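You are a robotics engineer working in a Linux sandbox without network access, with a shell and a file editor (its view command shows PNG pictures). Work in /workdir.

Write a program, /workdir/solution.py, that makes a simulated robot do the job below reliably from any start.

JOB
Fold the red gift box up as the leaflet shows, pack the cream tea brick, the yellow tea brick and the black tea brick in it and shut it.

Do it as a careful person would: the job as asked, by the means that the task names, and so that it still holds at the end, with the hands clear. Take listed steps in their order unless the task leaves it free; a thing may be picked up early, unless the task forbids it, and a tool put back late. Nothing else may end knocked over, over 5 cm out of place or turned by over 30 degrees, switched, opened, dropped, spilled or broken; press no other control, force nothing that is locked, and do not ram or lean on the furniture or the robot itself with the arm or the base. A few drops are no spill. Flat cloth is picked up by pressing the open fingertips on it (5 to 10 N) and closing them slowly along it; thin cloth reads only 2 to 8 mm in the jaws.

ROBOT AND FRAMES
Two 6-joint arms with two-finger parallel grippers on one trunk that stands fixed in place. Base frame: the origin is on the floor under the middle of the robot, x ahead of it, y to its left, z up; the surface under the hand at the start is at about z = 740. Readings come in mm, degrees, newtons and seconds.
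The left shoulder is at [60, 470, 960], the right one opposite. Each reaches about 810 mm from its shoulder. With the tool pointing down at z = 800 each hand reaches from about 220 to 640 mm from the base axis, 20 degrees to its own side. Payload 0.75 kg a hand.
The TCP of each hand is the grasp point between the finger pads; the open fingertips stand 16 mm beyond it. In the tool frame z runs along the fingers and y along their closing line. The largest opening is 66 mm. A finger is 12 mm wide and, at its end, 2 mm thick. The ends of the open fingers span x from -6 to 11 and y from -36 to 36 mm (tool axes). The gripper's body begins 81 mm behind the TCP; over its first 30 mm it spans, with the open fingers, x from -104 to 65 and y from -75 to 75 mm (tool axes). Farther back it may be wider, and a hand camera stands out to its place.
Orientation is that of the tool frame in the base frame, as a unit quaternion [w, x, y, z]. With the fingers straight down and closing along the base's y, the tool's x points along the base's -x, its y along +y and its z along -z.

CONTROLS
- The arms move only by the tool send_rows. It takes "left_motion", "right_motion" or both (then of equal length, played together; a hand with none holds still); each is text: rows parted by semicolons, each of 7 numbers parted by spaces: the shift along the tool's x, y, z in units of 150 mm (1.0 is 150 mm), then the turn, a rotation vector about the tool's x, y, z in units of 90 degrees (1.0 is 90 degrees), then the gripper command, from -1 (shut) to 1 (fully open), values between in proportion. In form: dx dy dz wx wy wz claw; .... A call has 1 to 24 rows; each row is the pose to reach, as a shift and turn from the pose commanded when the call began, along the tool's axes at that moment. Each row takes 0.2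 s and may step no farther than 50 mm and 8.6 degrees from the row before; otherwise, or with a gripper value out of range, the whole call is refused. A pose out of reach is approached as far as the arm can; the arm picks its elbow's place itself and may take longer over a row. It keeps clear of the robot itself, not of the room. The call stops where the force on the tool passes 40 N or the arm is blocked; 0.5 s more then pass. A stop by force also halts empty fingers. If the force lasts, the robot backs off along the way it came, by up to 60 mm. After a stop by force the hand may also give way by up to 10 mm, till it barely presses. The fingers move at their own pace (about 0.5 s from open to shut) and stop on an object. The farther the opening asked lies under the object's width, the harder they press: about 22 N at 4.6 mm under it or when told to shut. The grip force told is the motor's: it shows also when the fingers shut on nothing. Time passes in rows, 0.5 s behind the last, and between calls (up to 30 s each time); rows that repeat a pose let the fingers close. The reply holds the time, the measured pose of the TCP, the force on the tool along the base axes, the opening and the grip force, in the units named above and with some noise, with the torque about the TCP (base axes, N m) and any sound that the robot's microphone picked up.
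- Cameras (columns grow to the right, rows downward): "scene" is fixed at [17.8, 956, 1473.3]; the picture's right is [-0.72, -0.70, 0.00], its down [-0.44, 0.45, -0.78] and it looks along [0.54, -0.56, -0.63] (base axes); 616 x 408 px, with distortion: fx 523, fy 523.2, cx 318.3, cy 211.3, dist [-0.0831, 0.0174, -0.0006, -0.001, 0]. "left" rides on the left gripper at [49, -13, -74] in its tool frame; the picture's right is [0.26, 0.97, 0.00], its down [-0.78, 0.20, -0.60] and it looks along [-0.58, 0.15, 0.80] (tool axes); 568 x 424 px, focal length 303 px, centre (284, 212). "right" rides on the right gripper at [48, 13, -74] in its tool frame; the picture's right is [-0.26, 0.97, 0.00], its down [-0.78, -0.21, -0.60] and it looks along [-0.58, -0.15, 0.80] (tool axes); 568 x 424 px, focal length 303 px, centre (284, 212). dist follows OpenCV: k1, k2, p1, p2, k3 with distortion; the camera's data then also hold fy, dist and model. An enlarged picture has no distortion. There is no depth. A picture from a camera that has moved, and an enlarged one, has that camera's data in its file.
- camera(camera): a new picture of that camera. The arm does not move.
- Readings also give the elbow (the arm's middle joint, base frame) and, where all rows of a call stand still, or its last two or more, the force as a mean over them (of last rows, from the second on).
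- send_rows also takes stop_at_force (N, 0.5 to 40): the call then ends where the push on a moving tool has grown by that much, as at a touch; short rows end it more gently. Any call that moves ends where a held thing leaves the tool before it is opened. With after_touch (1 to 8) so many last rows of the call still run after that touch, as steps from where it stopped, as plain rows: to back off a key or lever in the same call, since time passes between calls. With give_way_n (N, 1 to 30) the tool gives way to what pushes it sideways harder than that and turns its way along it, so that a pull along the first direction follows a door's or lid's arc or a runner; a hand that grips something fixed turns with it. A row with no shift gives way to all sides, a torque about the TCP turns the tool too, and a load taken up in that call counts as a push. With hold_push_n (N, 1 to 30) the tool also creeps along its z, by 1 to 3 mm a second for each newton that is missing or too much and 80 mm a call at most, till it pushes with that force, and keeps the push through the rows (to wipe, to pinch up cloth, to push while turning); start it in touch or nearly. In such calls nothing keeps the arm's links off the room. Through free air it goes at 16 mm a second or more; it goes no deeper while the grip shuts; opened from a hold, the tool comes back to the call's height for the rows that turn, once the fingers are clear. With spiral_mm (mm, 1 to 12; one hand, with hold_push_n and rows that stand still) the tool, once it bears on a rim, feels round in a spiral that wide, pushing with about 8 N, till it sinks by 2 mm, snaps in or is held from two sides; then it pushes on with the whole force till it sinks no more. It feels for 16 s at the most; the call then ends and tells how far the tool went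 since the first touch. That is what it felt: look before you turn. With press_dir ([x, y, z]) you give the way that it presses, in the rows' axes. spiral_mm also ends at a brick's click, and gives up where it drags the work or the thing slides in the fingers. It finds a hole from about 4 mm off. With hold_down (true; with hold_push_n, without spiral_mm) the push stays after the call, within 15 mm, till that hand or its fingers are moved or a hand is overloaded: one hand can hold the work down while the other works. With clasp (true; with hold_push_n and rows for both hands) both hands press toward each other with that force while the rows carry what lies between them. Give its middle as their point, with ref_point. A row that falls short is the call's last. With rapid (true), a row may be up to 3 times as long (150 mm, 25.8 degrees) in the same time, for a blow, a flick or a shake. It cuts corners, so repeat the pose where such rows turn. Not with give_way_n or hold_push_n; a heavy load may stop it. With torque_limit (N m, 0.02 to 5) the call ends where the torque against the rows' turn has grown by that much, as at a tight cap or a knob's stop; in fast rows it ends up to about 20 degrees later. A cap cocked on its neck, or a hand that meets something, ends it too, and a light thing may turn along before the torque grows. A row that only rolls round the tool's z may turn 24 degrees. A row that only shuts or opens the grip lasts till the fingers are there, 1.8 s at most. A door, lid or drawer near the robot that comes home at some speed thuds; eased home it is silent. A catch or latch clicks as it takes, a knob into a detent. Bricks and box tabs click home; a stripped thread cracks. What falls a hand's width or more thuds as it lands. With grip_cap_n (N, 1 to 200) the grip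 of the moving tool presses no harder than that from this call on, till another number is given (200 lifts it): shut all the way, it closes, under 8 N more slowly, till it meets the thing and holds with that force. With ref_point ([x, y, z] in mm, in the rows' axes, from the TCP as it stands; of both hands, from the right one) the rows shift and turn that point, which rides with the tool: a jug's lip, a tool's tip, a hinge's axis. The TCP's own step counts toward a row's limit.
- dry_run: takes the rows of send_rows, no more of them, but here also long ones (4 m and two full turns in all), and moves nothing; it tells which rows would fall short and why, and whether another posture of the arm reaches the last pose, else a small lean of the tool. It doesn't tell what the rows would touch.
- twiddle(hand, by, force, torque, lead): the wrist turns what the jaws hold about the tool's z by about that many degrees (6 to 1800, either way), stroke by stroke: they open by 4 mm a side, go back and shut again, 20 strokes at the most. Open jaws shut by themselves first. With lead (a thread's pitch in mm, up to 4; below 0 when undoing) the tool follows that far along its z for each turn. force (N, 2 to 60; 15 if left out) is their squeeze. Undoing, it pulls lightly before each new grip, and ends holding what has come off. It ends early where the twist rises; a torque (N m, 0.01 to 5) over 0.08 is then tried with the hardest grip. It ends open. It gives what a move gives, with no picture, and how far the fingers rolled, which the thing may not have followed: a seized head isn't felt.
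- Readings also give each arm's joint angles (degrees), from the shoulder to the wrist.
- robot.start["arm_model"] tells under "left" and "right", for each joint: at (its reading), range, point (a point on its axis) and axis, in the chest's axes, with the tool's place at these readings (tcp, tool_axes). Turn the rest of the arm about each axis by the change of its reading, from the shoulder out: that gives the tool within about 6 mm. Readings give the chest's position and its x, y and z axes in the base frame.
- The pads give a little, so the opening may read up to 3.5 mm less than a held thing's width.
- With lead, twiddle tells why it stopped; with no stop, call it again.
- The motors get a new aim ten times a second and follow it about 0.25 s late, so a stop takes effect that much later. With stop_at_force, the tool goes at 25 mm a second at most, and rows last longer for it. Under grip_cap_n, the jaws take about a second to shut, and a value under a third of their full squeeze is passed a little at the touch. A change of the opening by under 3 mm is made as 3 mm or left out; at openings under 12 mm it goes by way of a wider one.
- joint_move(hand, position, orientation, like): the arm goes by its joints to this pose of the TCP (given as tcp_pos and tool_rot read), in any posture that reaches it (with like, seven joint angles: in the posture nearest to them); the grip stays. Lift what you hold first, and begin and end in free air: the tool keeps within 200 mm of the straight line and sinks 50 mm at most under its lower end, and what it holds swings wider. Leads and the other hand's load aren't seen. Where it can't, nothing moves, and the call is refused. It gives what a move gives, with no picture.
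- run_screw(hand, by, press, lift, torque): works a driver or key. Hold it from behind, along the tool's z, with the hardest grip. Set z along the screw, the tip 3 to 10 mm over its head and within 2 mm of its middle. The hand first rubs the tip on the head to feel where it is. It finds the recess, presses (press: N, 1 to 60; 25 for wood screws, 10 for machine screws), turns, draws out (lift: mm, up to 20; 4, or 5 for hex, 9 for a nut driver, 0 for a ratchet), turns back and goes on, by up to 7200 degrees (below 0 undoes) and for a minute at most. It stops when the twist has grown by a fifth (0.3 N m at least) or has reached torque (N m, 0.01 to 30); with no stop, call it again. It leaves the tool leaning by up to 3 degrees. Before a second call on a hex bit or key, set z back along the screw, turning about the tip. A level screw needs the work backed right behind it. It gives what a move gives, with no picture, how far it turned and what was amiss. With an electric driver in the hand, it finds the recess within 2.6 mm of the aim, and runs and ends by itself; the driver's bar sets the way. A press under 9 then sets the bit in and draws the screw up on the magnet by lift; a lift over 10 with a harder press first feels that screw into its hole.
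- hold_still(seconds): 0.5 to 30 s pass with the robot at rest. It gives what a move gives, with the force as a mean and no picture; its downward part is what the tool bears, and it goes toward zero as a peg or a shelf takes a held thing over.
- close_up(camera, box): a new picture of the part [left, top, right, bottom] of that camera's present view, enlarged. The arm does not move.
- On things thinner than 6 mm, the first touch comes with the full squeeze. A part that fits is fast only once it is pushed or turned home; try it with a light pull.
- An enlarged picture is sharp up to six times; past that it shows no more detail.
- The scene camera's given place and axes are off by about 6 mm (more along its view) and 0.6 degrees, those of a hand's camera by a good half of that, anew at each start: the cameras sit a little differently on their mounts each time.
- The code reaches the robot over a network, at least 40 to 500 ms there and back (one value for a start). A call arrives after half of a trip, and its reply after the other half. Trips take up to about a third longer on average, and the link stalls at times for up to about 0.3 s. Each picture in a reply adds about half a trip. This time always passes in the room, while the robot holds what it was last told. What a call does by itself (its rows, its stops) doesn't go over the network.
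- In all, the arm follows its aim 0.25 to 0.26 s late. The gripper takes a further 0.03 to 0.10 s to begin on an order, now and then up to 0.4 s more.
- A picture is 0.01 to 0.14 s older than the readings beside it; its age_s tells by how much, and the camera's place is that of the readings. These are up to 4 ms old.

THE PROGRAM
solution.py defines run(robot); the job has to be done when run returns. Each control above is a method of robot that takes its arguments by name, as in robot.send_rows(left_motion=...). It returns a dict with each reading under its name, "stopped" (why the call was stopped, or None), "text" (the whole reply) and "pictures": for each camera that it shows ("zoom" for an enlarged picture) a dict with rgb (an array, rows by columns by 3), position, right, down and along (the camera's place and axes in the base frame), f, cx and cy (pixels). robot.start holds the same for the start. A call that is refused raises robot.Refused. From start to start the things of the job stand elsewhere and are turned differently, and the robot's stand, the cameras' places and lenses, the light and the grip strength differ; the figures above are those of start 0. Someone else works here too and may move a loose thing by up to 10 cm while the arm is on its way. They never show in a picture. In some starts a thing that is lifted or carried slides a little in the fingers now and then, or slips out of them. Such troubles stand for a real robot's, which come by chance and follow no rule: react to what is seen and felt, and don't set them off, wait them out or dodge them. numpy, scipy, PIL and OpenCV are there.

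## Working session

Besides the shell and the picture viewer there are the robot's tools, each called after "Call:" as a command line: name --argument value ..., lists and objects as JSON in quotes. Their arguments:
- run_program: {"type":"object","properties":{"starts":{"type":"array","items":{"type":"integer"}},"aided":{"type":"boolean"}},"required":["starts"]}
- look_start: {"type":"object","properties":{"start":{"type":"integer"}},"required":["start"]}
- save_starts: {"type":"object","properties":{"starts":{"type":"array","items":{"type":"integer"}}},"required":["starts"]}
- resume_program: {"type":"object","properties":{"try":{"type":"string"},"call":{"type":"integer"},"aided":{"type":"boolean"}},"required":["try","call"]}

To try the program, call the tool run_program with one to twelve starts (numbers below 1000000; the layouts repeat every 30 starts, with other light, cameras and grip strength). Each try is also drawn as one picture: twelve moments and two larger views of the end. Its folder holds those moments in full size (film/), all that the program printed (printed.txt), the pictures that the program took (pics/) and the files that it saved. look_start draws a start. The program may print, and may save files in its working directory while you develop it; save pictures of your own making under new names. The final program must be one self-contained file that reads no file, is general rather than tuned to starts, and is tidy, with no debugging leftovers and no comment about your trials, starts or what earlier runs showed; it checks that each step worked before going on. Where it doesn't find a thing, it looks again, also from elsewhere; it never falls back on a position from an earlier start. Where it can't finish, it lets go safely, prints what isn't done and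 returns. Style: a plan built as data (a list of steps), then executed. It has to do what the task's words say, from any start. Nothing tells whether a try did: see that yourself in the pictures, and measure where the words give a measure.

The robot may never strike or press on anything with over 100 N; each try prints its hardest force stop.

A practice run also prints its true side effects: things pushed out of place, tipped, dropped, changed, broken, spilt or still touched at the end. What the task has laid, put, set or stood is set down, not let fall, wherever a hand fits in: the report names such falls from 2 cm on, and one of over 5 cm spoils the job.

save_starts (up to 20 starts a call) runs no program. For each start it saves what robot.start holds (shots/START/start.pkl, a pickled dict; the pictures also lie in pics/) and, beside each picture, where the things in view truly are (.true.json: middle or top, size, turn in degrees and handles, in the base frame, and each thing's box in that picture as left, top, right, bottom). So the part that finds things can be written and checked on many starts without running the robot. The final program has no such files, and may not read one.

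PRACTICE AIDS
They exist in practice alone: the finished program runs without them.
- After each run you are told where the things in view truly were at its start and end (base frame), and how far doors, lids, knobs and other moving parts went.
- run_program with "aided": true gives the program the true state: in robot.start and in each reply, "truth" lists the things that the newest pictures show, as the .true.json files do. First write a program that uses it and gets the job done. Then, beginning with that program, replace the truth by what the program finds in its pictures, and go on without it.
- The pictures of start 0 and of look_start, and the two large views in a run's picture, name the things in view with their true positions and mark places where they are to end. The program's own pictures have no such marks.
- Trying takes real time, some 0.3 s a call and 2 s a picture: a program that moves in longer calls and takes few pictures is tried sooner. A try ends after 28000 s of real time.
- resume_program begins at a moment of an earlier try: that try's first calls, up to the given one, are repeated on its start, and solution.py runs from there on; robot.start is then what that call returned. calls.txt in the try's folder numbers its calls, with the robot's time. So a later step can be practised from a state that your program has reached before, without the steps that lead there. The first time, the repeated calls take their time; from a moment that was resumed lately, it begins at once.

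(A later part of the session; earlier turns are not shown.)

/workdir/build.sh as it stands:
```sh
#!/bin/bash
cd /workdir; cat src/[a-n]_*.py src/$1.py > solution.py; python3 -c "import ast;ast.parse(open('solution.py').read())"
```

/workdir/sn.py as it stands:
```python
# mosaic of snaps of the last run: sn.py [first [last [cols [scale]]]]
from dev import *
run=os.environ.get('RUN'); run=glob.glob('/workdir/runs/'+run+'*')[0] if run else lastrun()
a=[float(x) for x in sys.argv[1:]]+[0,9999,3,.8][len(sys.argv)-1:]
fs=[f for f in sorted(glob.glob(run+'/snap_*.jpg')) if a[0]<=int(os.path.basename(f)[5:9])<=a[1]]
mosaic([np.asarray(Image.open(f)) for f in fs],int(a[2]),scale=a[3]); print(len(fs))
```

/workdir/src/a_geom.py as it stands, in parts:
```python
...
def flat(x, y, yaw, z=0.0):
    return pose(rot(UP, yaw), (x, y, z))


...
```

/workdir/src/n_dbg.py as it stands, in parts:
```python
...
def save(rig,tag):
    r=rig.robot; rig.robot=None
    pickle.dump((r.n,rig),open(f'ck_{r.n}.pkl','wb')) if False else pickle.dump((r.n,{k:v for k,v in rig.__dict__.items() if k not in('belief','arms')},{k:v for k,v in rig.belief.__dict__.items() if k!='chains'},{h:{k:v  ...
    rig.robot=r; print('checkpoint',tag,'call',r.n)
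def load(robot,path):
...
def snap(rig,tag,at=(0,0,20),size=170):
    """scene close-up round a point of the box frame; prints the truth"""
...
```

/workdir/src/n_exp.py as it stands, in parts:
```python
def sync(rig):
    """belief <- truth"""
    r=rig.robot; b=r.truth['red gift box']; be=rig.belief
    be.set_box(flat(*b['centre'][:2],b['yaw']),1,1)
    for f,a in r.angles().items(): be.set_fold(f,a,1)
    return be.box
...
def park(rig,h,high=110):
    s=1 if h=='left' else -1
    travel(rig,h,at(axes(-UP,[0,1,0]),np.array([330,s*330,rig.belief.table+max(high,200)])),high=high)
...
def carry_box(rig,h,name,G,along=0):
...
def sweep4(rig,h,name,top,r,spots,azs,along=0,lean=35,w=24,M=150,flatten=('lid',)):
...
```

```bash
cd /workdir; cat src/n_exp.py
```

```text
def sync(rig):
    """belief <- truth"""
    r=rig.robot; b=r.truth['red gift box']; be=rig.belief
    be.set_box(flat(*b['centre'][:2],b['yaw']),1,1)
    for f,a in r.angles().items(): be.set_fold(f,a,1)
    return be.box
def posture(B,toward,lean,closing):
    """toward, closing in box frame"""
    d=B[:3,:3]@unit(np.r_[toward,0][:3]); z=rot(np.cross(UP,d),lean)@-UP
    return axes(z,B[:3,:3]@np.r_[closing,0][:3])
def flipbest(rig,h,R,p):
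    return best(rig,h,pose(R,p-R@TIP))[:3,:3]
def at(R,p,point=TIP): return pose(R,p-R@point)
def finger(R,d,w):
    """tool point: inner tip edge of the finger that lies toward d"""
    return TIP+[0,np.sign(R[:,1]@d)*w/2,0]
def travel(rig,h,T,opening=None,high=110):
    arm=rig.arms[h]; now=rig.belief.tool(h,arm.sent); z=rig.belief.table+high
    up=lambda A: lift(A,max(z-apply(A,TIP)[2],0))
    if apply(now,TIP)[2]<z-1: rig.go(h,up(now),speed=20)
    rig.swing(h,up(T),opening=opening); rig.go(h,T,speed=16)
def park(rig,h,high=110):
    s=1 if h=='left' else -1
    travel(rig,h,at(axes(-UP,[0,1,0]),np.array([330,s*330,rig.belief.table+max(high,200)])),high=high)
def hold(rig,h,spot,toward,lean=25,f=18,high=110,closing=None):
    B=rig.belief.box; p=apply(B,spot); R=flipbest(rig,h,posture(B,toward,lean,toward if closing is None else closing),p); T=at(R,p)
    travel(rig,h,lift(T,8),opening=0,high=high); rig.go(h,T,T,push=[-f/2*UP,-f*UP])
def unhold(rig,h,up=70):
    T=rig.belief.tool(h,rig.arms[h].sent); rig.go(h,pose(None,-up*T[:3,2])@T)
def pinch_ear(rig,h,s):
    B=rig.belief.box; u,v=s*B[:3,0],B[:3,1]; arm=rig.arms[h]
    inner=apply(B,(s*97,76,.5)); w=52; ax=np.cross(UP,u)
    T0=best(rig,h,hand_pose(inner+u*w/2,-UP,u)); T=about(inner,ax,2.5)@T0
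    travel(rig,h,lift(T,6),opening=w); rig.go(h,T,push=-4*UP)
    rig.go(h,T,T,T,T,T,T,opening=0,push=-4*UP,cap=10)
    T=lift(T0,-2.5); rig.go(h,T,push=-5*UP); st(rig,h,'pinched')
    return T
def rock_side(rig,h,s,T,a=45):
    B=rig.belief.box; ax=np.cross(UP,s*B[:3,0]); piv=apply(B,(s*101.5,80,-1))
    rig.go(h,*[about(piv,ax,-b)@T for b in np.arange(5,a+1,5)],push=-4*UP,cap=18,speed=10); st(rig,h,'rocked')
    P=about(piv,ax,-18)@T
    rig.go(h,*[about(piv,ax,-b)@T for b in np.arange(a,17,-5)],P,speed=14); rig.go(h,lift(P,2),lift(P,4),opening=46,cap=200); rig.go(h,pose(None,-40*P[:3,2])@P)
def sweep(rig,h,name,along,top,r,lean=35,w=30,k=.22,start=None,back=True,side_lean=0):
    be=rig.belief; P=PANELS[name]; F=be.box@panel_poses(be.angles)[P.parent]; arm=rig.arms[h]
    out=be.box[:3,:3]@P.out; piv=apply(F,P.pivot+along*P.axis); ax=F[:3,:3]@P.axis
    R=flipbest(rig,h,posture(be.box,P.out,lean,P.out),piv+r*out); pt=finger(R,out,w)
    def arc(a):
        M=rot(ax,a); p=piv+M@(r*out-MID*UP); p[2]=max(p[2],be.table+1.5); return at(R,p,pt)
    a0=be.angles[name] if start is None else start
    T=arc(0); far=pose(None,(P.length-r+10)*out)@T
    travel(rig,h,far,opening=w); rig.go(h,T,speed=6)
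    s=np.arange(5,top+.1,5.)
    f=rig.force_through(h,[arc(a) for a in s],[rot(ax,a)@UP*k*44.5/r*max(min(a-a0,13+.42*(a-13)),0) for a in s],every=6,speed=8); st(rig,h,'top %s'%f)
    if back:
        s=np.arange(top,.58*(top-13)-12,-10)
        rig.go(h,*[arc(a) for a in s],push=[f*max(1-3*j/len(s),0) for j in range(len(s))],speed=12); rig.go(h,pose(None,20*out+50*UP)@arc(s[-1]),speed=16); st(rig,h,'rest')
def start_lift(rig,h,edge,out,path,G,lean=7,closing_lean=0,ft=4,steps=1):
    """edge, out in box frame; path: list of (inward, up)"""
    be=rig.belief; B=be.box; arm=rig.arms[h]; o=B[:3,:3]@np.r_[out,0]; p=apply(B,(*edge,0))
    R=flipbest(rig,h,posture(B,out,lean,out),p); pt=finger(R,o,66)
    T=at(R,p+4*o,pt); travel(rig,h,lift(T,7),opening=66); rig.go(h,T,T,push=[-4*UP,-9*UP])
    dz=(apply(arm.tool,pt)-p)[2]; T=lift(T,dz); st(rig,h,'down %.1f'%dz)
    rig.go(h,T,T,T,T,T,opening=0,push=-9*UP-G*.7*o,cap=G); st(rig,h,'closed')
    for part in np.array_split(np.array(path),steps):
        rig.go(h,*[pose(None,-a*o+b*UP)@T for a,b in part],push=[-G*o+UP*ft*min(b/15,1) for a,b in part],speed=6); st(rig,h,'lifted')
    P=be.tool(h,arm.sent); rig.go(h,pose(None,8*o)@P,pose(None,12*o+10*UP)@P,opening=[66,66],cap=200); st(rig,h,'released')
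def side_path(top): return [(44.5*(1-np.cos(a)),44.5*np.sin(a)) for a in np.radians(np.arange(2.5,top+1,2.5))]
def duo(rig,h,poses,pushes,o=None,N=22,share=.6,opening=None,**opt):
    """one row per pose; holder o counters the horizontal push"""
    pushes=np.broadcast_to(pushes,(len(poses),3))
    tr={h:rig.track(h,poses,opening=opening,push=pushes,speed=999)}
    if o:
        H=rig.belief.tool(o,rig.arms[o].sent); c=-share*pushes*[1,1,0]
        c*=np.minimum(1,.35*N/(np.linalg.norm(c,axis=1,keepdims=True)+1e-9))
        tr[o]=rig.track(o,[H]*len(poses),push=c-N*UP,speed=999)
    return rig.play(tr,**opt)
def pry(rig,h,o,edge,out,path,F=14,lean=20,steps=1,N=22,w=66,closing=None):
    """edge, out in box frame; path: list of (inward, up, direction of push in deg below horizontal, f across)"""
    be=rig.belief; arm=rig.arms[h]
    T=hover(rig,h,bpose(rig,h,out,lean,out,np.r_[edge,0]+3*np.r_[out,0],w,out),w); B=be.box; d=B[:3,:3]@np.r_[out,0]; p=apply(B,(*edge,0))
    R=T[:3,:3]; pt=finger(R,d,w); rig.go(h,lift(T,6)); duo(rig,h,[T,T],[-4*UP,-9*UP],o,N)
    dz=(apply(arm.tool,pt)-p)[2]; T=at(R,p+dz*UP,pt); st(rig,h,'down %.1f'%dz)
    duo(rig,h,[T]*4,[-9*UP-F*s*d for s in(.3,.6,1,1.2)],o,N); st(rig,h,'pushed')
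    for part in np.array_split(np.array(path),steps):
        duo(rig,h,[pose(None,-a*d+b*UP)@T for a,b,_,_ in part],[rot(np.cross(d,UP),t)@(-F*d+f*UP) for _,_,t,f in part],o,N); st(rig,h,'lifted')
    P=be.tool(h,arm.sent); duo(rig,h,[pose(None,s*d)@P for s in (4,10,18)],np.zeros(3),o,N); st(rig,h,'released')
def arc_path(L,top,k=.22,step=4): return [(L*(1-np.cos(np.radians(a))),L*np.sin(np.radians(a)),a,k*min(a,13+.42*(a-13))) for a in np.arange(0,top+1,step)]
def look(rig,h,show=False):
    be=rig.belief; v=rig.view(h); before=apply(inv(be.box),rig.arms[h].tip)
    for k in be.at[h+' joints']: be.P[k,k]+=.1**2
    met,tried=be.see_box([v],(20,14,9,6,4,3))
    if show: overlay(rig,v)
    print('   look',h,int(met.sum()),int(tried.sum()),'shift',apply(inv(be.box),rig.arms[h].tip)-before)
def hover(rig,h,Tb,opening,up=18,high=110,show=False,back=(0,0,0)):
    """Tb in the box frame; returns the world pose after a look"""
    be=rig.belief; T=be.box@pose(None,up*UP+back)@Tb
    travel(rig,h,T,opening=opening,high=high); look(rig,h,show)
    return be.box@Tb
def bpose(rig,h,toward,lean,closing,p,w=0,fing=None):
    B=rig.belief.box; R=flipbest(rig,h,posture(B,toward,lean,closing),apply(B,p)); R=B[:3,:3].T@R
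    return at(R,np.array(p,float),TIP if fing is None else finger(R,np.r_[fing,0][:3],w))
def crack(rig,h,s,f=20,cap=9,a=17):
    be=rig.belief; w=64
    Tb=about((s*87,0,3),(0,s,0),2.7)@bpose(rig,h,(s,0),0,(s,0),(s*87,0,2),w,(-s,0))
    T=hover(rig,h,Tb,w); B=be.box; inner=apply(B,(s*87,0,3)); u=s*B[:3,0]
    rig.go(h,lift(T,5)); rig.go(h,T,T,push=[-f/2*UP,-f*.8*UP]); rig.go(h,T,T,T,T,T,opening=0,push=-f*.8*UP,cap=cap); st(rig,h,'closed')
    P=about(inner,np.cross(UP,u),-a)@T
    rig.go(h,P,push=-f*UP-4*u,speed=10); st(rig,h,'rocked')
    P=lift(P,3); rig.go(h,P,P,P,opening=66,cap=200); rig.go(h,pose(None,-20*P[:3,2]+30*UP)@P); st(rig,h,'rest')
def ear_pose(be,name,a,r=27,depth=17,side=None):
    P=PANELS[name]; up=PANELS[P.parent].out; z=-up; x=P.out*EARFLIP[0]
    R=np.column_stack([x,np.cross(z,x),z]); p=P.pivot+r*P.out+(19.8-depth)*up
    an=dict(be.angles); an[name]=a
    if side is not None: an[P.parent]=side
    return panel_poses(an)[name]@at(R,p)
def turn_ear(rig,h,name,top,k=3.3):
    be=rig.belief; a0=be.angles[name]; P=PANELS[name]
    o=rig.arms[other(h)]
    def score(f):
        EARFLIP[0]=f; Ts=[be.box@ear_pose(be,name,a) for a in (0,30,60,90,120,150)]; q=[rig.arms[h].chain.inverse(T) for T in Ts]
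        room=min(r for _,r in q)-100*(abs(q[0][0][5]-q[-1][0][5])>180); gap=min(hand_gap(T,10,o.tool,0) for T in Ts); print(f,room,gap); return min(room*4,gap)
    EARFLIP[0]=max((1,-1),key=score)
    print(name,'room',[round(rig.arms[h].chain.inverse(be.box@ear_pose(be,name,a))[1]) for a in (0,50,100,150)],[round(rig.arms[h].chain.inverse(be.box@ear_pose(be,name,a))[0][5]) for a in (0,50,100,150)])
    hover(rig,h,ear_pose(be,name,a0),26,up=32,show=True)
    B=be.box; T=B@ear_pose(be,name,a0); rig.go(h,T); rig.go(h,T,T,opening=0,cap=200); st(rig,h,'pinched')
    rig.go(h,*[B@ear_pose(be,name,a) for a in np.arange(a0,top,7)],B@ear_pose(be,name,top),speed=30); st(rig,h,'top')
    rig.go(h,*[B@ear_pose(be,name,a) for a in np.linspace(top,top-62,9)],speed=30); st(rig,h,'back')
    T=B@ear_pose(be,name,top-62); rig.go(h,T,T,opening=22); rig.go(h,pose(None,-40*T[:3,2])@T); st(rig,h,'rest')
from scipy.spatial import ConvexHull
def planes_of(h): return np.unique(ConvexHull(h).equations.round(4),axis=0)
def cloud_of(h,step=18):
    H=ConvexHull(h); E={tuple(sorted((a,b))) for s in H.simplices for a in s for b in s if a!=b}
    return np.vstack([np.linspace(h[a],h[b],int(np.linalg.norm(h[a]-h[b])/step)+2) for a,b in E])
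_hc={}
def hand_model(w):
    w=round(w)
    if w not in _hc:
        hs=[finger_hull(1,w),finger_hull(-1,w)]+HAND_BLOCKS
        _hc[w]=([planes_of(h) for h in hs],np.unique(np.vstack([cloud_of(h) for h in hs]).round(0),axis=0))
    return _hc[w]
def dist_pts(T,w,pts,parts=slice(None)):
    q=apply(inv(T),pts); return min((q@P[:,:3].T+P[:,3]).max(1).min() for P in hand_model(w)[0][parts])
def hand_gap(A,wa,B,wb): return min(dist_pts(A,wa,apply(B,hand_model(wb)[1])),dist_pts(B,wb,apply(A,hand_model(wa)[1])))
def panel_cloud(P,step=6):
    o=P.outline; e=np.vstack([np.linspace(o[k],o[(k+1)%len(o)],int(np.linalg.norm(o[k]-o[(k+1)%len(o)])/3)+2) for k in range(len(o))])
    g=np.stack(np.meshgrid(np.arange(o[:,0].min(),o[:,0].max(),step),np.arange(o[:,1].min(),o[:,1].max(),step)),-1).reshape(-1,2)
    g=np.vstack([e,g[inside_outline(o,g)]]); return np.c_[g,np.full(len(g),MID)]
CLOUD={n:panel_cloud(P) for n,P in PANELS.items()}
def box_gaps(Tb,w,angles,below=12):
    ps=panel_poses(angles); g={n:dist_pts(Tb,w,apply(ps[n],c))-MID for n,c in CLOUD.items()}
    g['table']=apply(Tb,np.vstack(HAND_BLOCKS))[:,2].min()
    return {n:round(v) for n,v in g.items() if v<below}
def other(h): return 'left' if h=='right' else 'right'
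EARFLIP=[1]
def wall_pose(be,name,along=0,depth=20,a=None,flip=1):
    P=PANELS[name]; z=-P.out; x=P.axis*flip; R=np.column_stack([x,np.cross(z,x),z]); p=P.pivot+along*P.axis+(P.length-depth)*P.out
    an=dict(be.angles)
    if a is not None: an[name]=a
    return panel_poses(an)[name]@at(R,p)
def carry_box(rig,h,name,G,along=0):
    be=rig.belief; ch=rig.arms[h].chain
    def score(f):
        q=[ch.inverse(blend(be.box,G,s)@wall_pose(be,name,along,flip=f)) for s in np.linspace(0,1,6)]
        return min(r for _,r in q)-100*(abs(q[0][0][5]-q[-1][0][5])>180)
    f=max((1,-1),key=score); Tb=wall_pose(be,name,along,flip=f); print('carry',score(f))
    T=hover(rig,h,Tb,26,up=32); rig.go(h,T); rig.go(h,T,T,opening=0,cap=200); B=be.box
    rig.go(h,*[lift(blend(B,G,s)@Tb,2) for s in np.linspace(0,1,12)],speed=16); T=G@Tb; rig.go(h,T,push=-2*UP)
    be.set_box(G,2,2); rig.go(h,T,T,opening=22); rig.go(h,pose(None,-40*T[:3,2])@T)
def chain_path(top,step=.35):
    out=[]
    for f in np.arange(0,top,step):
        an={'front':5.6*f,'top':2.9*f,'inner':2.5*f}; p=apply(panel_poses(an)['inner'],(0,-156.8,0))
        out.append((p[1]+156.8,p[2],8*f,min(f,3)))
    return out
def tip_box(rig,h,name,along,crease,a=28,pre=12):
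    be=rig.belief; ch=rig.arms[h].chain; C=PANELS[crease]
    def T0(f):
        T=wall_pose(be,name,along,flip=f,depth=18); return about(apply(T,TIP),C.axis,pre)@T
    def score(f):
        q=[ch.inverse(be.box@about(C.pivot,C.axis,-s)@T0(f)) for s in (0,a)]
        o=rig.arms[other(h)]
        return min(min(r for _,r in q)*4,min(hand_gap(be.box@about(C.pivot,C.axis,-s)@T0(f),5,o.tool,0) for s in (0,a)))
    f=max((1,-1),key=score); Tb=T0(f); print('tip',score(f))
    T=hover(rig,h,Tb,26,up=32); rig.go(h,T); rig.go(h,T,T,opening=0,cap=200); B=be.box
    rig.go(h,B@about(C.pivot,C.axis,-a/2)@Tb,B@about(C.pivot,C.axis,-a)@Tb,push=[2*UP,4*UP]); st(rig,h,'tipped'); snap(rig,'tipped',(0,-40,20),200)
    rig.go(h,B@about(C.pivot,C.axis,-a/2)@Tb,T); rig.go(h,T,T,opening=22); rig.go(h,pose(None,-40*T[:3,2])@T); st(rig,h,'rest')
BOXES=np.array([[(b.min(0)+b.max(0))/2,(b.max(0)-b.min(0))/2] for b in HAND_BLOCKS])
def sdf_hand(q,w):
    """q (...,3) in the tool frame"""
    d=np.abs(q[...,None,:]-BOXES[:,0])-BOXES[:,1]; body=(np.linalg.norm(np.maximum(d,0),axis=-1)+np.minimum(d.max(-1),0)).min(-1)
    up=np.clip(16-q[...,2],0,97); y=np.abs(q[...,1])-w/2
    f=np.stack([np.maximum(-1.7-np.minimum(.35*up,26)-q[...,0],q[...,0]-8.1-np.minimum(.21*up,19))*.95,np.maximum(.09*up-y,(y-2-np.minimum(.43*up,26))*.92),np.maximum(q[...,2]-16,-81-q[...,2])],-1)
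    return np.minimum(body,np.linalg.norm(np.maximum(f,0),axis=-1)+np.minimum(f.max(-1),0))
_cc={}
def coarse(w):
    w=round(w/4)*4
    if w not in _cc: _cc[w]=np.unique((np.vstack([cloud_of(h,30) for h in [finger_hull(1,w),finger_hull(-1,w)]+HAND_BLOCKS])/6).round(0),axis=0)*6
    return _cc[w]
def box_cloud(angles,skip=(),step=3):
    ps=panel_poses(angles); return np.vstack([apply(ps[n],c[::step]) for n,c in CLOUD.items() if n not in skip])
def hold_pose(spot,az,lean,roll):
    """box frame; the hand leans toward azimuth az; roll 0: it closes along the lean"""
    d=np.array([np.cos(np.radians(az)),np.sin(np.radians(az)),0]); R=rot(np.cross(UP,d),lean)@axes(-UP,rot(UP,roll)@d)
    return at(R,np.array(spot,float))
def find_hold(ch,B,spots,work,clouds,azs=range(0,360,20),leans=(15,25,35,42),verbose=True):
    """work: [(box-frame pose, opening)] of the other hand; clouds: box points to keep clear of"""
    W=np.vstack([apply(T,coarse(w)) for T,w in work]); W=np.unique((W/8).round(),axis=0)*8; out=[]; hard=np.vstack(HAND_BLOCKS)
    for spot in spots:
        for az in azs:
            for lean in leans:
                for roll in range(0,360,45):
                    T=hold_pose(spot,az,lean,roll); room=ch.inverse(B@T)[1]
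                    if room<6: continue
                    low=apply(T,hard)[:,2].min()
                    if low<18: continue
                    Ti=inv(T); g=sdf_hand(apply(Ti,W),0).min(); b=sdf_hand(apply(Ti,clouds),0).min() if g>0 else 0
                    out.append((min(g,45)+min(b,14)*2.5+min(room,20)*.7-lean*.25+min(low,35)*.3,spot,az,lean,roll,round(g),round(b),round(room),round(low)))
    out.sort(key=lambda x:-x[0])
    if verbose: print('hold',out[0][1:])
    return out
def hold2(rig,h,spot,az,lean,roll,f=22,high=110):
    T=rig.belief.box@hold_pose(spot,az,lean,roll); travel(rig,h,lift(T,8),opening=0,high=high); rig.go(h,T,T,push=[-f/2*UP,-f*UP])
def two_tips(u,o,i,flip):
    """box-frame pose and opening with the outer fingertip at (v,z)=o and the inner one at i"""
    d=np.r_[0,np.subtract(i,o)]; y=unit(d); z=np.cross([-1,0,0],y); R=axes(z,y*flip)
< truncated lines 226-285 >
...); rig.go(h,B@arc(0,1)[0],speed=6); st(rig,h,'under')
    c=find_hold(rig.arms[o].chain,B,[(u,at_v,1) for u in (-25,-10)],[(arc(a)[0],kw(a)) for a in np.linspace(0,top,6)],box_cloud(dict(an,front=0,top=.58*top,inner=.42*top),('floor','front','top','back','lid')),azs=range(60,150,15),leans=(35,42,48))[0]
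    hold2(rig,o,*c[1:5],f=23); st(rig,h,'held')
    s=np.r_[np.arange(5,top,5.),top]
    for part in np.array_split(s,4):
        duo(rig,h,[B@arc(a)[0] for a in part],[B[:3,:3]@arc(a)[1]*(6+a/25) for a in part],o,25,opening=[kw(a) for a in part]); st(rig,h,part[-1]); st(rig,o)
    snap(rig,'kinked',(0,-90,20),110)
    s=np.arange(top,45,-10); duo(rig,h,[B@arc(a)[0] for a in s],np.zeros(3),o,20,opening=[kw(a) for a in s]); rig.go(h,B@pose(None,(0,-25,20))@arc(s[-1])[0]); unhold(rig,o,30); st(rig,h,'rest')
def crimp_path(u,flip,top0,inn0,r=27):
    lean=np.radians(40); wide=62*np.array([np.cos(lean),np.sin(lean)])
    def outer(a,r): p=apply(panel_poses({'front':a})['front'],(0,-61.5-r,0)); return np.array([p[1],max(p[2],1.5)])
    raise_=[(outer(a,42),outer(a,42)+wide) for a in np.arange(0,90.1,6)]
    crimp=[]
    for total in np.r_[np.arange(top0+inn0-6,175,9),180]:
        s=(total-top0-inn0)/(180-top0-inn0); top=top0+(72-top0)*s
        i=apply(panel_poses({'front':90,'top':top,'inner':total-top})['inner'],(0,-113.3-r,0))[1:]
        crimp.append((np.array([-63,np.interp(total,[100,150,180],[43,31,i[1]])]),i))
    return [two_tips(u,o,i,flip) for o,i in raise_],[two_tips(u,o,i,flip) for o,i in crimp]
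def crimp(rig,h):
    be=rig.belief; o=other(h); an=dict(be.angles); t0,i0=an['top'],an['inner']
    flip=pick_flip(rig,h,lambda s:[T for p in crimp_path(0,s,t0,i0) for T,w in p[::3]]); a,c=crimp_path(0,flip,t0,i0)
    print([(round(np.degrees(np.arccos(-T[2,2]))),round(w),round(rig.arms[h].chain.inverse(be.box@T)[1])) for T,w in c])
    k=find_hold(rig.arms[o].chain,be.box,[(uu,v,1) for uu in (-40,0,40) for v in (15,30)],(a+c)[::2],box_cloud(an,('floor',)),azs=range(60,181,20))[0]
    hold2(rig,o,*k[1:5],f=24)
    T=hover(rig,h,pose(None,(0,-28,0))@a[0][0],62); B=be.box; v=B[:3,1]; rig.go(h,T); rig.go(h,B@a[0][0],speed=6); st(rig,h,'under')
    duo(rig,h,[B@T for T,w in a[1:]],[rot(B[:3,0],-6*j)@UP*(4+j*.25) for j in range(1,len(a))],o,24); st(rig,h,'raised'); snap(rig,'raised',(0,-60,20),110)
    rig.go(h,B@c[0][0],opening=c[0][1],push=7*v); st(rig,h,'over'); save(rig,'over')
    for part in np.array_split(np.arange(1,len(c)),4):
        duo(rig,h,[B@c[j][0] for j in part],[7*v-6*UP for j in part],o,24,opening=[c[j][1] for j in part]); st(rig,h,'crimp')
    T=B@c[-1][0]; rig.go(h,T,T,opening=0,push=3*v); st(rig,h,'shut'); snap(rig,'shut',(0,-60,20),110); save(rig,'shut')
def crimp_poses(flip,u=0,side=20):
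    """(pose, opening) lists for raising the wall and for pressing the inner wall down"""
    def P(o,lean,w):
        R=rot((0,1,0),-side)@rot((1,0,0),lean)@axes(-UP,(0,flip,0))
        return at(R,np.r_[u,o],finger(R,np.array([0,-1.,0]),w)),w
    def outer(a,r): p=apply(panel_poses({'front':a})['front'],(0,-61.5-r,0)); return np.array([p[1],max(p[2],1.5)])
    up=[P(outer(a,40),40,64) for a in np.arange(0,90.1,6)]
    down=[P((-63,z),l,w) for z,l,w in ((39,36,52),(38,30,44),(38,24,40),(37,18,38),(35,12,37),(32,7,36),(28,4,35),(24,2,34),(20,1,32),(17,0,28),(15,0,22),(15,0,16))]
    return up,down
def crimp2(rig,h,F=12):
    be=rig.belief; o=other(h); an=dict(be.angles)
    flip=pick_flip(rig,h,lambda s:[T for p in crimp_poses(s,0,0) for T,w in p[::3]]); a,c=crimp_poses(flip,0,0)
    k=find_hold(rig.arms[o].chain,be.box,[(0,v,1) for v in (15,)],a[::3]+c[:6],box_cloud(an,('floor','back','lid')),azs=range(60,121,15),leans=(35,42))[0]
    hold2(rig,o,*k[1:5],f=24)
    T=hover(rig,h,pose(None,(0,-32,0))@a[0][0],64); B=be.box; v=B[:3,1]; rig.go(h,T); rig.go(h,B@a[0][0],speed=6); st(rig,h,'under')
    duo(rig,h,[B@T for T,w in a[1:]],[rot(B[:3,0],-6*j)@UP*(4+j*.15) for j in range(1,len(a))],o,24); st(rig,h,'raised'); snap(rig,'raised',(0,-60,20),110); save(rig,'raised')
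    for part,pv,pz in (([0,1,2],6,0),([3,4],4,F),([5,5],2,F)):
        duo(rig,h,[B@c[j][0] for j in part],pv*v-pz*UP,o,24,opening=[c[j][1] for j in part]); st(rig,h,'crimp')
    snap(rig,'half',(0,-60,20),110); unhold(rig,o,70); st(rig,h,'alone')
    for part in ([6,7],[8,9],[10,11]):
        duo(rig,h,[B@c[j][0] for j in part],-F*UP*(1 if part[0]<10 else .5),opening=[c[j][1] for j in part]); st(rig,h,'crimp')
    T=B@c[-1][0]; rig.go(h,T,T,T,opening=0,push=-4*UP); st(rig,h,'shut'); snap(rig,'shut',(0,-60,20),110); save(rig,'shut')
    rig.go(h,T,T,opening=30); st(rig,h,'open'); rig.go(h,lift(T,80)); st(rig,h,'away'); snap(rig,'away',(0,-60,20),110)
def crimp_pose(i,flip,u=0,r=35):
    """i: how far the inner wall hangs below level"""
    c,s=np.cos(np.radians(i)),np.sin(np.radians(i)); inner=np.array([-54.7+r*c+1.5*s-np.interp(i,[0,50],[2,0]),46.5-r*s+1.5*c])
    lean=np.interp(i,[-30,0,20,45],[36,17,8,0]); v=np.interp(i,[0,50],[-65,-63])
    return two_tips(u,np.array([v,inner[1]-(inner[0]-v)*np.tan(np.radians(lean))]),inner,flip)
def crimp3(rig,h,F=10):
    be=rig.belief; o=other(h); an=dict(be.angles); arm=rig.arms[h]
    def raise_(a,flip):
        p=apply(panel_poses({'front':a})['front'],(0,-61.5-39,0))[1:]; p[1]=max(p[1],1.5)
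        return two_tips(0,p,p+64*np.array([np.cos(.7),np.sin(.7)]),flip)
    flip=pick_flip(rig,h,lambda s:[raise_(0,s)[0]]+[crimp_pose(i,s)[0] for i in (0,45,90)]); a=[raise_(x,flip) for x in np.arange(0,85,6)]
    k=find_hold(rig.arms[o].chain,be.box,[(0,v,1) for v in (15,)],a[::3]+[crimp_pose(i,flip) for i in (-20,0,20)],box_cloud(an,('floor','back','lid')),azs=range(60,121,15),leans=(35,42))[0]
    hold2(rig,o,*k[1:5],f=24)
    T=hover(rig,h,pose(None,(0,-32,0))@a[0][0],64); B=be.box; v=B[:3,1]; rig.go(h,T); rig.go(h,B@a[0][0],speed=6); st(rig,h,'under')
    duo(rig,h,[B@T for T,w in a[1:]],[rot(B[:3,0],-6*j)@UP*(4+j*.1) for j in range(1,len(a))],o,24); st(rig,h,'raised'); snap(rig,'raised',(0,-60,20),110); save(rig,'raised')
    def step(angles,push,o):
        P=[crimp_pose(i,flip) for i in angles]; duo(rig,h,[B@T for T,w in P],push,o,24,opening=[w for T,w in P])
        z=max(apply(inv(B)@arm.tool,TIP+[0,s*arm.width/2,0]).tolist()[1:] for s in (1,-1))[1]
        now=np.degrees(np.arcsin(np.clip((48-z)/35,-1,1))); st(rig,h,'aim %d now %d F %d'%(angles[-1],now,-push[2])); return now
    now=step([-30,-20,-10],5*v-2*UP,o)
    for n in range(14):
        aim=min(now+14,66); was=now
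        now=step([aim,aim],v*np.interp(now,[-10,15],[5,0])-F*UP,o)
        F=min(F+3,24) if now<was+5 else F
        if o and now>12: snap(rig,'half',(0,-60,20),110); unhold(rig,o,70); o=None
        if now>55: break
    else: return
    T=B@crimp_pose(70,flip)[0]; rig.go(h,T,T,T,T,opening=0,push=-4*UP); st(rig,h,'shut'); snap(rig,'shut',(0,-60,20),110); save(rig,'shut')
    rig.go(h,T,T,opening=30); st(rig,h,'open'); rig.go(h,lift(T,80)); st(rig,h,'away'); snap(rig,'away',(0,-60,20),110)
def crimp_pose(i,flip,u=0,r=32):
    """i: how far the inner wall hangs below level"""
    c,s=np.cos(np.radians(i)),np.sin(np.radians(i)); v=np.interp(i,[0,50],[-67,-63])
    inner=np.array([v+np.interp(i,[-40,0],[5,7.5])+r*c+1.5*s,np.interp(i,[-40,0],[51,46.5])-r*s+1.5*c])
    zo=np.interp(i,[-45,-20,0,20,45,90],[43,39,36,30,24,14.5])
    return two_tips(u,np.array([v,min(zo,inner[1])]),inner,flip)
def crimp4(rig,h,F=8):
    be=rig.belief; o=other(h); arm=rig.arms[h]; B=be.box; v=B[:3,1]; flip=np.sign((inv(B)@arm.tool)[1,1])
    def step(angles,push,o):
        P=[crimp_pose(i,flip) for i in angles]; duo(rig,h,[B@T for T,w in P],push,o,24,opening=[w for T,w in P])
        z=max(apply(inv(B)@arm.tool,TIP+[0,s*arm.width/2,0]).tolist()[1:] for s in (1,-1))[1]
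        now=np.degrees(np.arcsin(np.clip((48-z)/32,-1,1))); st(rig,h,'aim %d now %d F %d'%(angles[-1],now,-push[2])); return now
    o_=np.array([-67,43.]); d=np.array([np.cos(.92),np.sin(.92)])
    P=[two_tips(0,o_,o_+w*d,flip) for w in (64,64,64,52,42,42)]; duo(rig,h,[B@T for T,w in P],5*v,o,24,opening=[w for T,w in P]); st(rig,h,'over')
    now=step([-45,-35,-25,-15,-5],4*v-5*UP,o)
    for n in range(14):
        aim=min(now+14,66); was=now
        now=step([aim-7,aim,aim],v*np.interp(now,[-10,15],[4,0])-F*UP,o)
        F=min(F+3,24) if now<was+5 else F
        if o and now>15: snap(rig,'half',(0,-60,20),110); unhold(rig,o,70); o=None
        if now>55: break
    else: return
    T=B@crimp_pose(70,flip)[0]; rig.go(h,T,T,T,T,opening=0,push=-4*UP); st(rig,h,'shut'); snap(rig,'shut',(0,-60,20),110); save(rig,'shut')
    rig.go(h,T,T,opening=30); st(rig,h,'open'); rig.go(h,lift(T,80)); st(rig,h,'away'); snap(rig,'away',(0,-60,20),110)
def follow(rig,h,path,o=None,chunk=2,limit=22,within=3,tries=3,extra=None,tag='f'):
    """path: (pose, opening, push) in the box frame"""
    arm=rig.arms[h]; B=rig.belief.box; extra=np.zeros(3) if extra is None else extra
    for k in range(0,len(path),chunk):
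        part=path[k:k+chunk]
        for n in range(tries):
            f=np.array([B[:3,:3]@p+extra for _,_,p in part]); f*=np.minimum(1,limit/(np.linalg.norm(f,axis=1,keepdims=True)+1e-9))
            if duo(rig,h,[B@T for T,_,_ in part],f,o,24,opening=[w for _,w,_ in part]): print('STOP')
            lag=apply(B@part[-1][0],TIP)-arm.tip; extra=f[-1]-B[:3,:3]@part[-1][2]+.7*rig.stiffness(h)@lag
            st(rig,h,'%s%d f%s lag%s'%(tag,k,(f[-1]@B[:3,:3])[1:].round(),(lag@B[:3,:3])[1:].round()))
            if np.linalg.norm(lag)<within: break
            part=part[-1:]
    return extra
def crimp_pose(i,flip,u=0,r=31):
    """i: how far the inner wall hangs below level"""
    c,s=np.cos(np.radians(i)),np.sin(np.radians(i)); v=np.interp(i,[0,50],[-65.5,-63])
    inner=np.array([v+np.interp(i,[-40,0],[4,7])+r*c+1.5*s,np.interp(i,[-40,0],[51,46.5])-r*s+1.5*c])
    zo=np.interp(i,[-45,0,20,45,90],[33,32,29,23,15.5])
    F=np.interp(i,[-40,0,15,50,80],[0,5,10,8,4]); push=np.array([0,np.interp(i,[-40,0,20],[6,3,0]),-F])
    return (*two_tips(u,np.array([v,min(zo,inner[1])]),inner,flip),push)
def crimp4(rig,h,F=8):
    be=rig.belief; o=other(h); arm=rig.arms[h]; B=be.box; v=B[:3,1]; flip=np.sign((inv(B)@arm.tool)[1,1])
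    o_=np.array([-65.5,33.]); P=lambda w,l: (*two_tips(0,o_,o_+w*np.array([np.cos(l),np.sin(l)]),flip),np.array([0,6.,0]))
    e=follow(rig,h,[P(64,.8),P(64,.9),P(64,1.02),P(56,1.03),P(50,1.03),P(50,1.03)],o,chunk=3,tag='over')
    e=follow(rig,h,[crimp_pose(i,flip) for i in range(-42,25,6)],o,chunk=3,extra=e)
    snap(rig,'half',(0,-60,20),110); unhold(rig,o,70); save(rig,'half')
    e=follow(rig,h,[crimp_pose(i,flip) for i in range(30,70,7)],None,chunk=2,extra=e)
    T=B@crimp_pose(75,flip)[0]; rig.go(h,T,T,T,T,opening=0,push=-4*UP); st(rig,h,'shut'); snap(rig,'shut',(0,-60,20),110); save(rig,'shut')
    if arm.width>20: return
    rig.go(h,T,T,opening=30); st(rig,h,'open'); rig.go(h,lift(T,80)); st(rig,h,'away'); snap(rig,'away',(0,-60,20),110)
def crimp5(rig,h):
    be=rig.belief; arm=rig.arms[h]; B=be.box; v=B[:3,1]; flip=np.sign((inv(B)@arm.tool)[1,1])
    e=follow(rig,h,[crimp_pose(i,flip,r=r) for i,r in ((25,33),(32,35),(39,36),(46,37),(53,38),(60,39))],None,chunk=2,tries=2,extra=-3*UP)
    P=lambda zo,zi,w: (*two_tips(0,np.array([-63,zo]),np.array([-63+w,zi]),flip),np.array([0,0,-4.]))
    e=follow(rig,h,[P(9,7,25),P(8,4,25)],None,chunk=2,tries=2); save(rig,'low')
    T=B@P(8,4,25)[0]; rig.go(h,T,T,T,opening=0,push=-4*UP); st(rig,h,'shut')
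    for zo,zi,w in ((6,5,18),(4,6,16),(7,6,14),(4,5,12)):
        T=B@P(zo,zi,w)[0]; rig.go(h,T,T,opening=0,push=-2*UP); st(rig,h,'roll')
    snap(rig,'shut',(0,-60,20),110); save(rig,'shut')
    if arm.width>14: return
    rig.go(h,T,T,opening=30); st(rig,h,'open'); rig.go(h,lift(T,80)); st(rig,h,'away'); snap(rig,'away',(0,-60,20),110); save(rig,'away')
def anchor(rig,h):
    arm=rig.arms[h]; T=lift(arm.chain.forward(arm.q)[0],15); x,y,z,w=Rotation.from_matrix(T[:3,:3]).as_quat()
    rig.note(rig.robot.joint_move(hand=h,position=T[:3,3].tolist(),orientation=[w,x,y,z])); arm.aim=T; arm.sent=arm.q.copy(); arm.way=np.zeros(6)
def crack2(rig,h,name,along,f=20,cap=9,a=17,w=58):
    be=rig.belief; P=PANELS[name]; p=P.pivot+along*P.axis+(P.length+5-w)*P.out
    Tb=about(p,P.axis,-2.7)@bpose(rig,h,P.out,0,P.out,p+.5*UP,w,-P.out)
    T=hover(rig,h,Tb,w); B=be.box; inner=apply(B,p+MID*UP); u=B[:3,:3]@P.out
    rig.go(h,lift(T,5)); rig.go(h,T,T,push=[-f/2*UP,-f*.8*UP]); rig.go(h,T,T,T,T,T,opening=0,push=-f*.8*UP,cap=cap); st(rig,h,'closed')
    Q=about(inner,np.cross(UP,u),-a)@T
    rig.go(h,Q,push=-f*UP-4*u,speed=10); st(rig,h,'rocked')
    Q=lift(Q,3); rig.go(h,Q,Q,Q,opening=66,cap=200); rig.go(h,pose(None,-20*Q[:3,2]+30*UP)@Q); st(rig,h,'rest')
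def sweep3(rig,h,name,top,r,along=0,lean=35,w=24,M=150,o=None):
    be=rig.belief; P=PANELS[name]; a0=be.angles[name]; an=dict(be.angles)
    flip=pick_flip(rig,h,lambda s:[sweep_poses(an,name,along,r,lean,w,s)[0](a) for a in (0,top)])
    arc,nrm=sweep_poses(an,name,along,r,lean,w,flip)
    T=hover(rig,h,arc(0,P.length-r+9),w); B=be.box; rig.go(h,T); rig.go(h,B@arc(0),speed=6); st(rig,h,'under')
    s=np.r_[np.arange(6,top,8.),top]
    follow(rig,h,[(arc(a),w,nrm(a)*M/r*np.clip((a-a0)/(13+.7*a0),0,1)) for a in s],o,chunk=5,within=2,tries=2)
    s=np.arange(top,.58*(top-13)-12,-10)
    rig.go(h,*[B@arc(a) for a in s],speed=12); rig.go(h,B@pose(None,15*P.out+50*UP)@arc(s[-1]),speed=16); st(rig,h,'rest')
def sweep4(rig,h,name,top,r,spots,azs,along=0,lean=35,w=24,M=150,flatten=('lid',)):
    be=rig.belief; P=PANELS[name]; an=dict(be.angles); o=other(h); an.update({f:0 for f in flatten}); a0=an[name]
    flip=pick_flip(rig,h,lambda s:[sweep_poses(an,name,along,r,lean,w,s)[0](a) for a in (0,top)])
    arc,nrm=sweep_poses(an,name,along,r,lean,w,flip)
    T=hover(rig,h,arc(0,P.length-r+12),w,up=25); B=be.box; rig.go(h,T); rig.go(h,B@arc(0),speed=6); st(rig,h,'under')
    c=find_hold(rig.arms[o].chain,be.box,spots,[(arc(a),w) for a in np.linspace(0,top,6)],box_cloud(dict(an,**{name:top}),('floor','back','lid')),azs=azs,leans=(25,35,42))[0]
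    hold2(rig,o,*c[1:5],f=24); st(rig,h,'held')
    s=np.r_[np.arange(6,top,8.),top]
    follow(rig,h,[(arc(a),w,nrm(a)*M/r*np.clip((a-a0)/(13+.7*a0),0,1)) for a in s],o,chunk=5,within=2,tries=2)
    s=np.arange(top,.58*(top-13)-12,-10)
    rig.go(h,*[B@arc(a) for a in s],speed=12); rig.go(h,B@pose(None,15*P.out+50*UP)@arc(s[-1]),speed=16); unhold(rig,o); st(rig,h,'rest')
def travel(rig,h,T,opening=None,high=110):
    arm=rig.arms[h]; now=rig.belief.tool(h,arm.sent); z=rig.belief.table+high
    def up(A):
        A=lift(A,max(z-apply(A,TIP)[2],0)); ax=np.cross(UP,arm.chain.shoulder-A[:3,3])
        for k in range(8):
            if arm.chain.inverse(A)[1]>4: break
            A=about(apply(A,TIP),ax,2)@A
        return A
    if apply(now,TIP)[2]<z-1: rig.go(h,up(now),speed=20)
    rig.swing(h,up(T),opening=opening); rig.go(h,T,speed=16)
```

```bash
cd /workdir; sed -n 222,287p src/n_exp.py; cat dev.py | head -60
```

```text
    T=rig.belief.box@hold_pose(spot,az,lean,roll); travel(rig,h,lift(T,8),opening=0,high=high); rig.go(h,T,T,push=[-f/2*UP,-f*UP])
def two_tips(u,o,i,flip):
    """box-frame pose and opening with the outer fingertip at (v,z)=o and the inner one at i"""
    d=np.r_[0,np.subtract(i,o)]; y=unit(d); z=np.cross([-1,0,0],y); R=axes(z,y*flip)
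    return at(R,np.r_[u,np.add(o,i)/2]),np.linalg.norm(d)
def crimp_path(u,flip,r=27):
    lean=np.radians(40); wide=62*np.array([np.cos(lean),np.sin(lean)]); out=[]
    def outer(a,r): p=apply(panel_poses({'front':a})['front'],(0,-61.5-r,0)); return np.array([p[1],max(p[2],1.5)])
    raise_=[(outer(a,43),outer(a,43)+wide) for a in np.arange(0,90.1,6)]
    def inner(top,inn): return apply(panel_poses({'front':90,'top':top,'inner':inn})['inner'],(0,-113.3-r,0))[1:]
    crimp=[]
    for top,inn,zo in ((0,55,43),(0,70,43),(0,85,43),(0,100,41),(0,115,38),(0,130,34),(0,142,31),(10,142,28),(25,137,25),(45,127,23),(62,118,23)):
        i=inner(top,inn); crimp.append((np.array([-63,min(zo,i[1])]),i))
    return [two_tips(u,o,i,flip) for o,i in raise_],[two_tips(u,o,i,flip) for o,i in crimp]
def sweep_poses(angles,name,along,r,lean,w,flip,turn=0):
    P=PANELS[name]; F=panel_poses(angles)[P.parent]; piv=apply(F,P.pivot+along*P.axis); ax=F[:3,:3]@P.axis; out=F[:3,:3]@P.out; n=F[:3,2]
    R=posture(np.eye(4),rot(UP,turn)@P.out,lean,P.out*flip); pt=finger(R,P.out,w)
    def arc(a,dr=0):
        p=piv+rot(ax,a)@((r+dr)*out-MID*n); p[2]=max(p[2],1.5); return at(R,p,pt)
    return arc,(lambda a: rot(ax,a)@n)
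def pick_flip(rig,h,f):
    """f(flip) -> box-frame poses"""
    B=rig.belief.box; ch=rig.arms[h].chain
    return max((1,-1),key=lambda s: min(min(ch.inverse(B@T)[1] for T in f(s)),20)-abs(ch.inverse(B@f(s)[0])[0][5])/20)
def sweep2(rig,h,name,top,r,along=0,lean=35,w=20,M=250,holder=None,back=True,begin=0):
    be=rig.belief; P=PANELS[name]; a0=be.angles[name]; an=dict(be.angles)
    flip=pick_flip(rig,h,lambda s:[sweep_poses(an,name,along,r,lean,w,s)[0](a) for a in (0,top)])
    arc,nrm=sweep_poses(an,name,along,r,lean,w,flip)
    if holder:
        o=other(h); spots,f=holder
        c=find_hold(rig.arms[o].chain,be.box,spots,[(arc(a),w) for a in np.linspace(begin,top,6)],box_cloud(an,('floor','front','back','lid')))[0]
        hold2(rig,o,*c[1:5],f=f)
    T=hover(rig,h,arc(begin,P.length-r+9),w); B=be.box; rig.go(h,T); rig.go(h,B@arc(begin),speed=6); st(rig,h,'under')
    s=np.r_[np.arange(begin+5,top,5.),top]
    f=rig.force_through(h,[B@arc(a) for a in s],[B[:3,:3]@nrm(a)*M/r*np.clip((a-a0)/(13+.7*a0),0,1) for a in s],every=6,speed=8); st(rig,h,'top %s'%f)
    if back:
        s=np.arange(top,.58*(top-13)-12,-10)
        rig.go(h,*[B@arc(a) for a in s],push=[f*max(1-2*j/len(s),0) for j in range(len(s))],speed=12); rig.go(h,B@pose(None,20*P.out+40*UP)@arc(s[-1]),speed=16); st(rig,h,'rest')
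def tip2(rig,h,name,along,presses,pre=12):
    be=rig.belief; ch=rig.arms[h].chain; o=other(h); first=True
    C=PANELS[presses[0][0]]
    def T0(f):
        T=wall_pose(be,name,along,flip=f,depth=18); return about(apply(T,TIP),C.axis,pre)@T
    f=pick_flip(rig,h,lambda f:[T0(f),about(C.pivot,C.axis,-30)@T0(f)]); Tb=T0(f)
    T=hover(rig,h,Tb,26,up=32); rig.go(h,T); rig.go(h,T,T,opening=0,cap=200); B=be.box
    for crease,a,spot,az in presses:
        C=PANELS[crease]; M=lambda s: about(C.pivot,C.axis,-a*s)
        c=find_hold(rig.arms[o].chain,B,[spot],[(M(s)@Tb,4) for s in (0,.5,1)],np.vstack([apply(M(s),box_cloud(be.angles,('front','top','inner') if az<0 else ('back','lid','flap'))) for s in (0,1)]),azs=[az-30,az,az+30])[0]
        hold2(rig,o,*c[1:5],f=18,high=110 if first else 12); first=False
        rig.go(h,B@M(.5)@Tb,B@M(1)@Tb,push=[2*UP,3*UP]); st(rig,h,'tipped')
        rig.go(h,B@M(.5)@Tb,T); unhold(rig,o,14)
    unhold(rig,o,50); rig.go(h,T,T,opening=22); rig.go(h,pose(None,-40*T[:3,2])@T); st(rig,h,'rest')
def kw(a): return float(np.interp(a,[30,80],[40,16]))
def kink_poses(along,flip,r=34,lean=38):
    R=posture(np.eye(4),(0,-1),lean,(0,flip))
    def arc(a,dr=0):
        pt=finger(R,np.array([0,-1.,0]),kw(a))
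        top=a/2 if a<26 else min(a-13,47) if a<60 else 47+(a-60)*.42
        M=panel_poses({'top':top,'inner':a-top})['inner']; p=apply(M,(along,-113.3-r-dr,0)); p[2]=max(p[2],1.5); return at(R,p,pt),M[:3,2]
    return arc
def kink(rig,h,top=128,along=22,at_v=-89):
    be=rig.belief; o=other(h); w=40; an=dict(be.angles)
    flip=pick_flip(rig,h,lambda s:[kink_poses(along,s)(a)[0] for a in (0,top)]); arc=kink_poses(along,flip)
    T=hover(rig,h,arc(0,22)[0],w); B=be.box; rig.go(h,T); rig.go(h,B@arc(0,1)[0],speed=6); st(rig,h,'under')
    c=find_hold(rig.arms[o].chain,B,[(u,at_v,1) for u in (-25,-10)],[(arc(a)[0],kw(a)) for a in np.linspace(0,top,6)],box_cloud(dict(an,front=0,top=.58*top,inner=.42*top),('floor','front','top','back','lid')),azs=range(60,150,15),leans=(35,42,48))[0]
    hold2(rig,o,*c[1:5],f=23); st(rig,h,'held')
# offline helpers
import json,pickle,glob,os,sys
from PIL import Image
for f in sorted(glob.glob('/workdir/src/[a-m]_*.py')): exec(open(f).read())
def loadpic(path):
    j=json.load(open(path+'.json')); j['rgb']=np.asarray(Image.open(path+'.png').convert('RGB')); return j
def lastrun(): return sorted(glob.glob('/workdir/runs/*'))[-1]
def mosaic(ims,cols,out='/workdir/tmp/a.png',scale=1):
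    h=max(i.shape[0] for i in ims); w=max(i.shape[1] for i in ims)
    W=np.zeros((h*((len(ims)+cols-1)//cols),w*cols,3),'uint8')
    for k,i in enumerate(ims):
        if i.ndim==2: i=np.dstack([i]*3)
        W[h*(k//cols):h*(k//cols)+i.shape[0],w*(k%cols):w*(k%cols)+i.shape[1]]=i
    if scale!=1: W=cv2.resize(W,None,fx=scale,fy=scale,interpolation=cv2.INTER_AREA if scale<1 else cv2.INTER_CUBIC)
    Image.fromarray(W).save(out)
np.set_printoptions(precision=2,suppress=True,linewidth=170)
```

```bash
cd /workdir; ls runs/043_start12 | head -40; python3 sn.py 0 9999 2 0.8
```

```text
calls.txt
ck_368.pkl
ck_420.pkl
film
film.png
pics
printed.txt
snap_0352.jpg
snap_0368.jpg
snap_0395.jpg
snap_0420.jpg
solution.py
4
```

View /workdir/tmp/a.png

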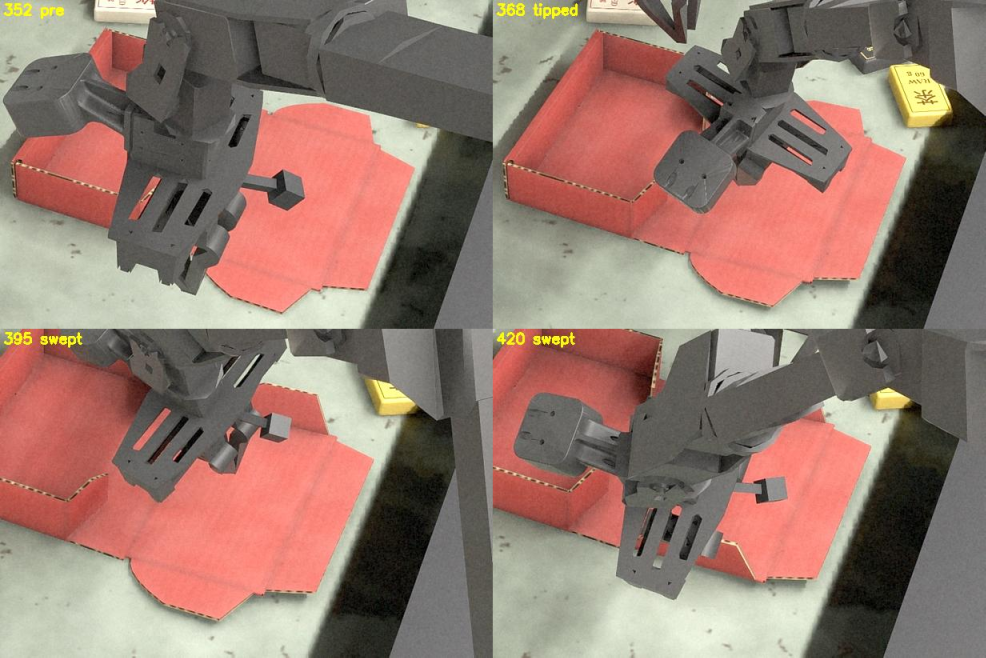

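```bash
cd /workdir; cat > src/x_2.py <<'EOF'
def run(robot):
    rig=load(robot,'043_start12/ck_420.pkl'); be=rig.belief
    snap(rig,'pre',(0,100,20),220); B=sync(rig)
    park(rig,'left'); carry_box(rig,'right','left side',flat(415,-80,0,be.table),along=0); snap(rig,'L4',(0,100,20),220); sync(rig)
    save(rig,'L4')
    sweep4(rig,'left','flap',150,27,[(u,v,1) for u in (-20,0) for v in (150,)],[250,270,290],0); snap(rig,'flap',(0,150,0),200); sync(rig)
    save(rig,'flap')
EOF
./build.sh x_2
```

```text
(no output)
```

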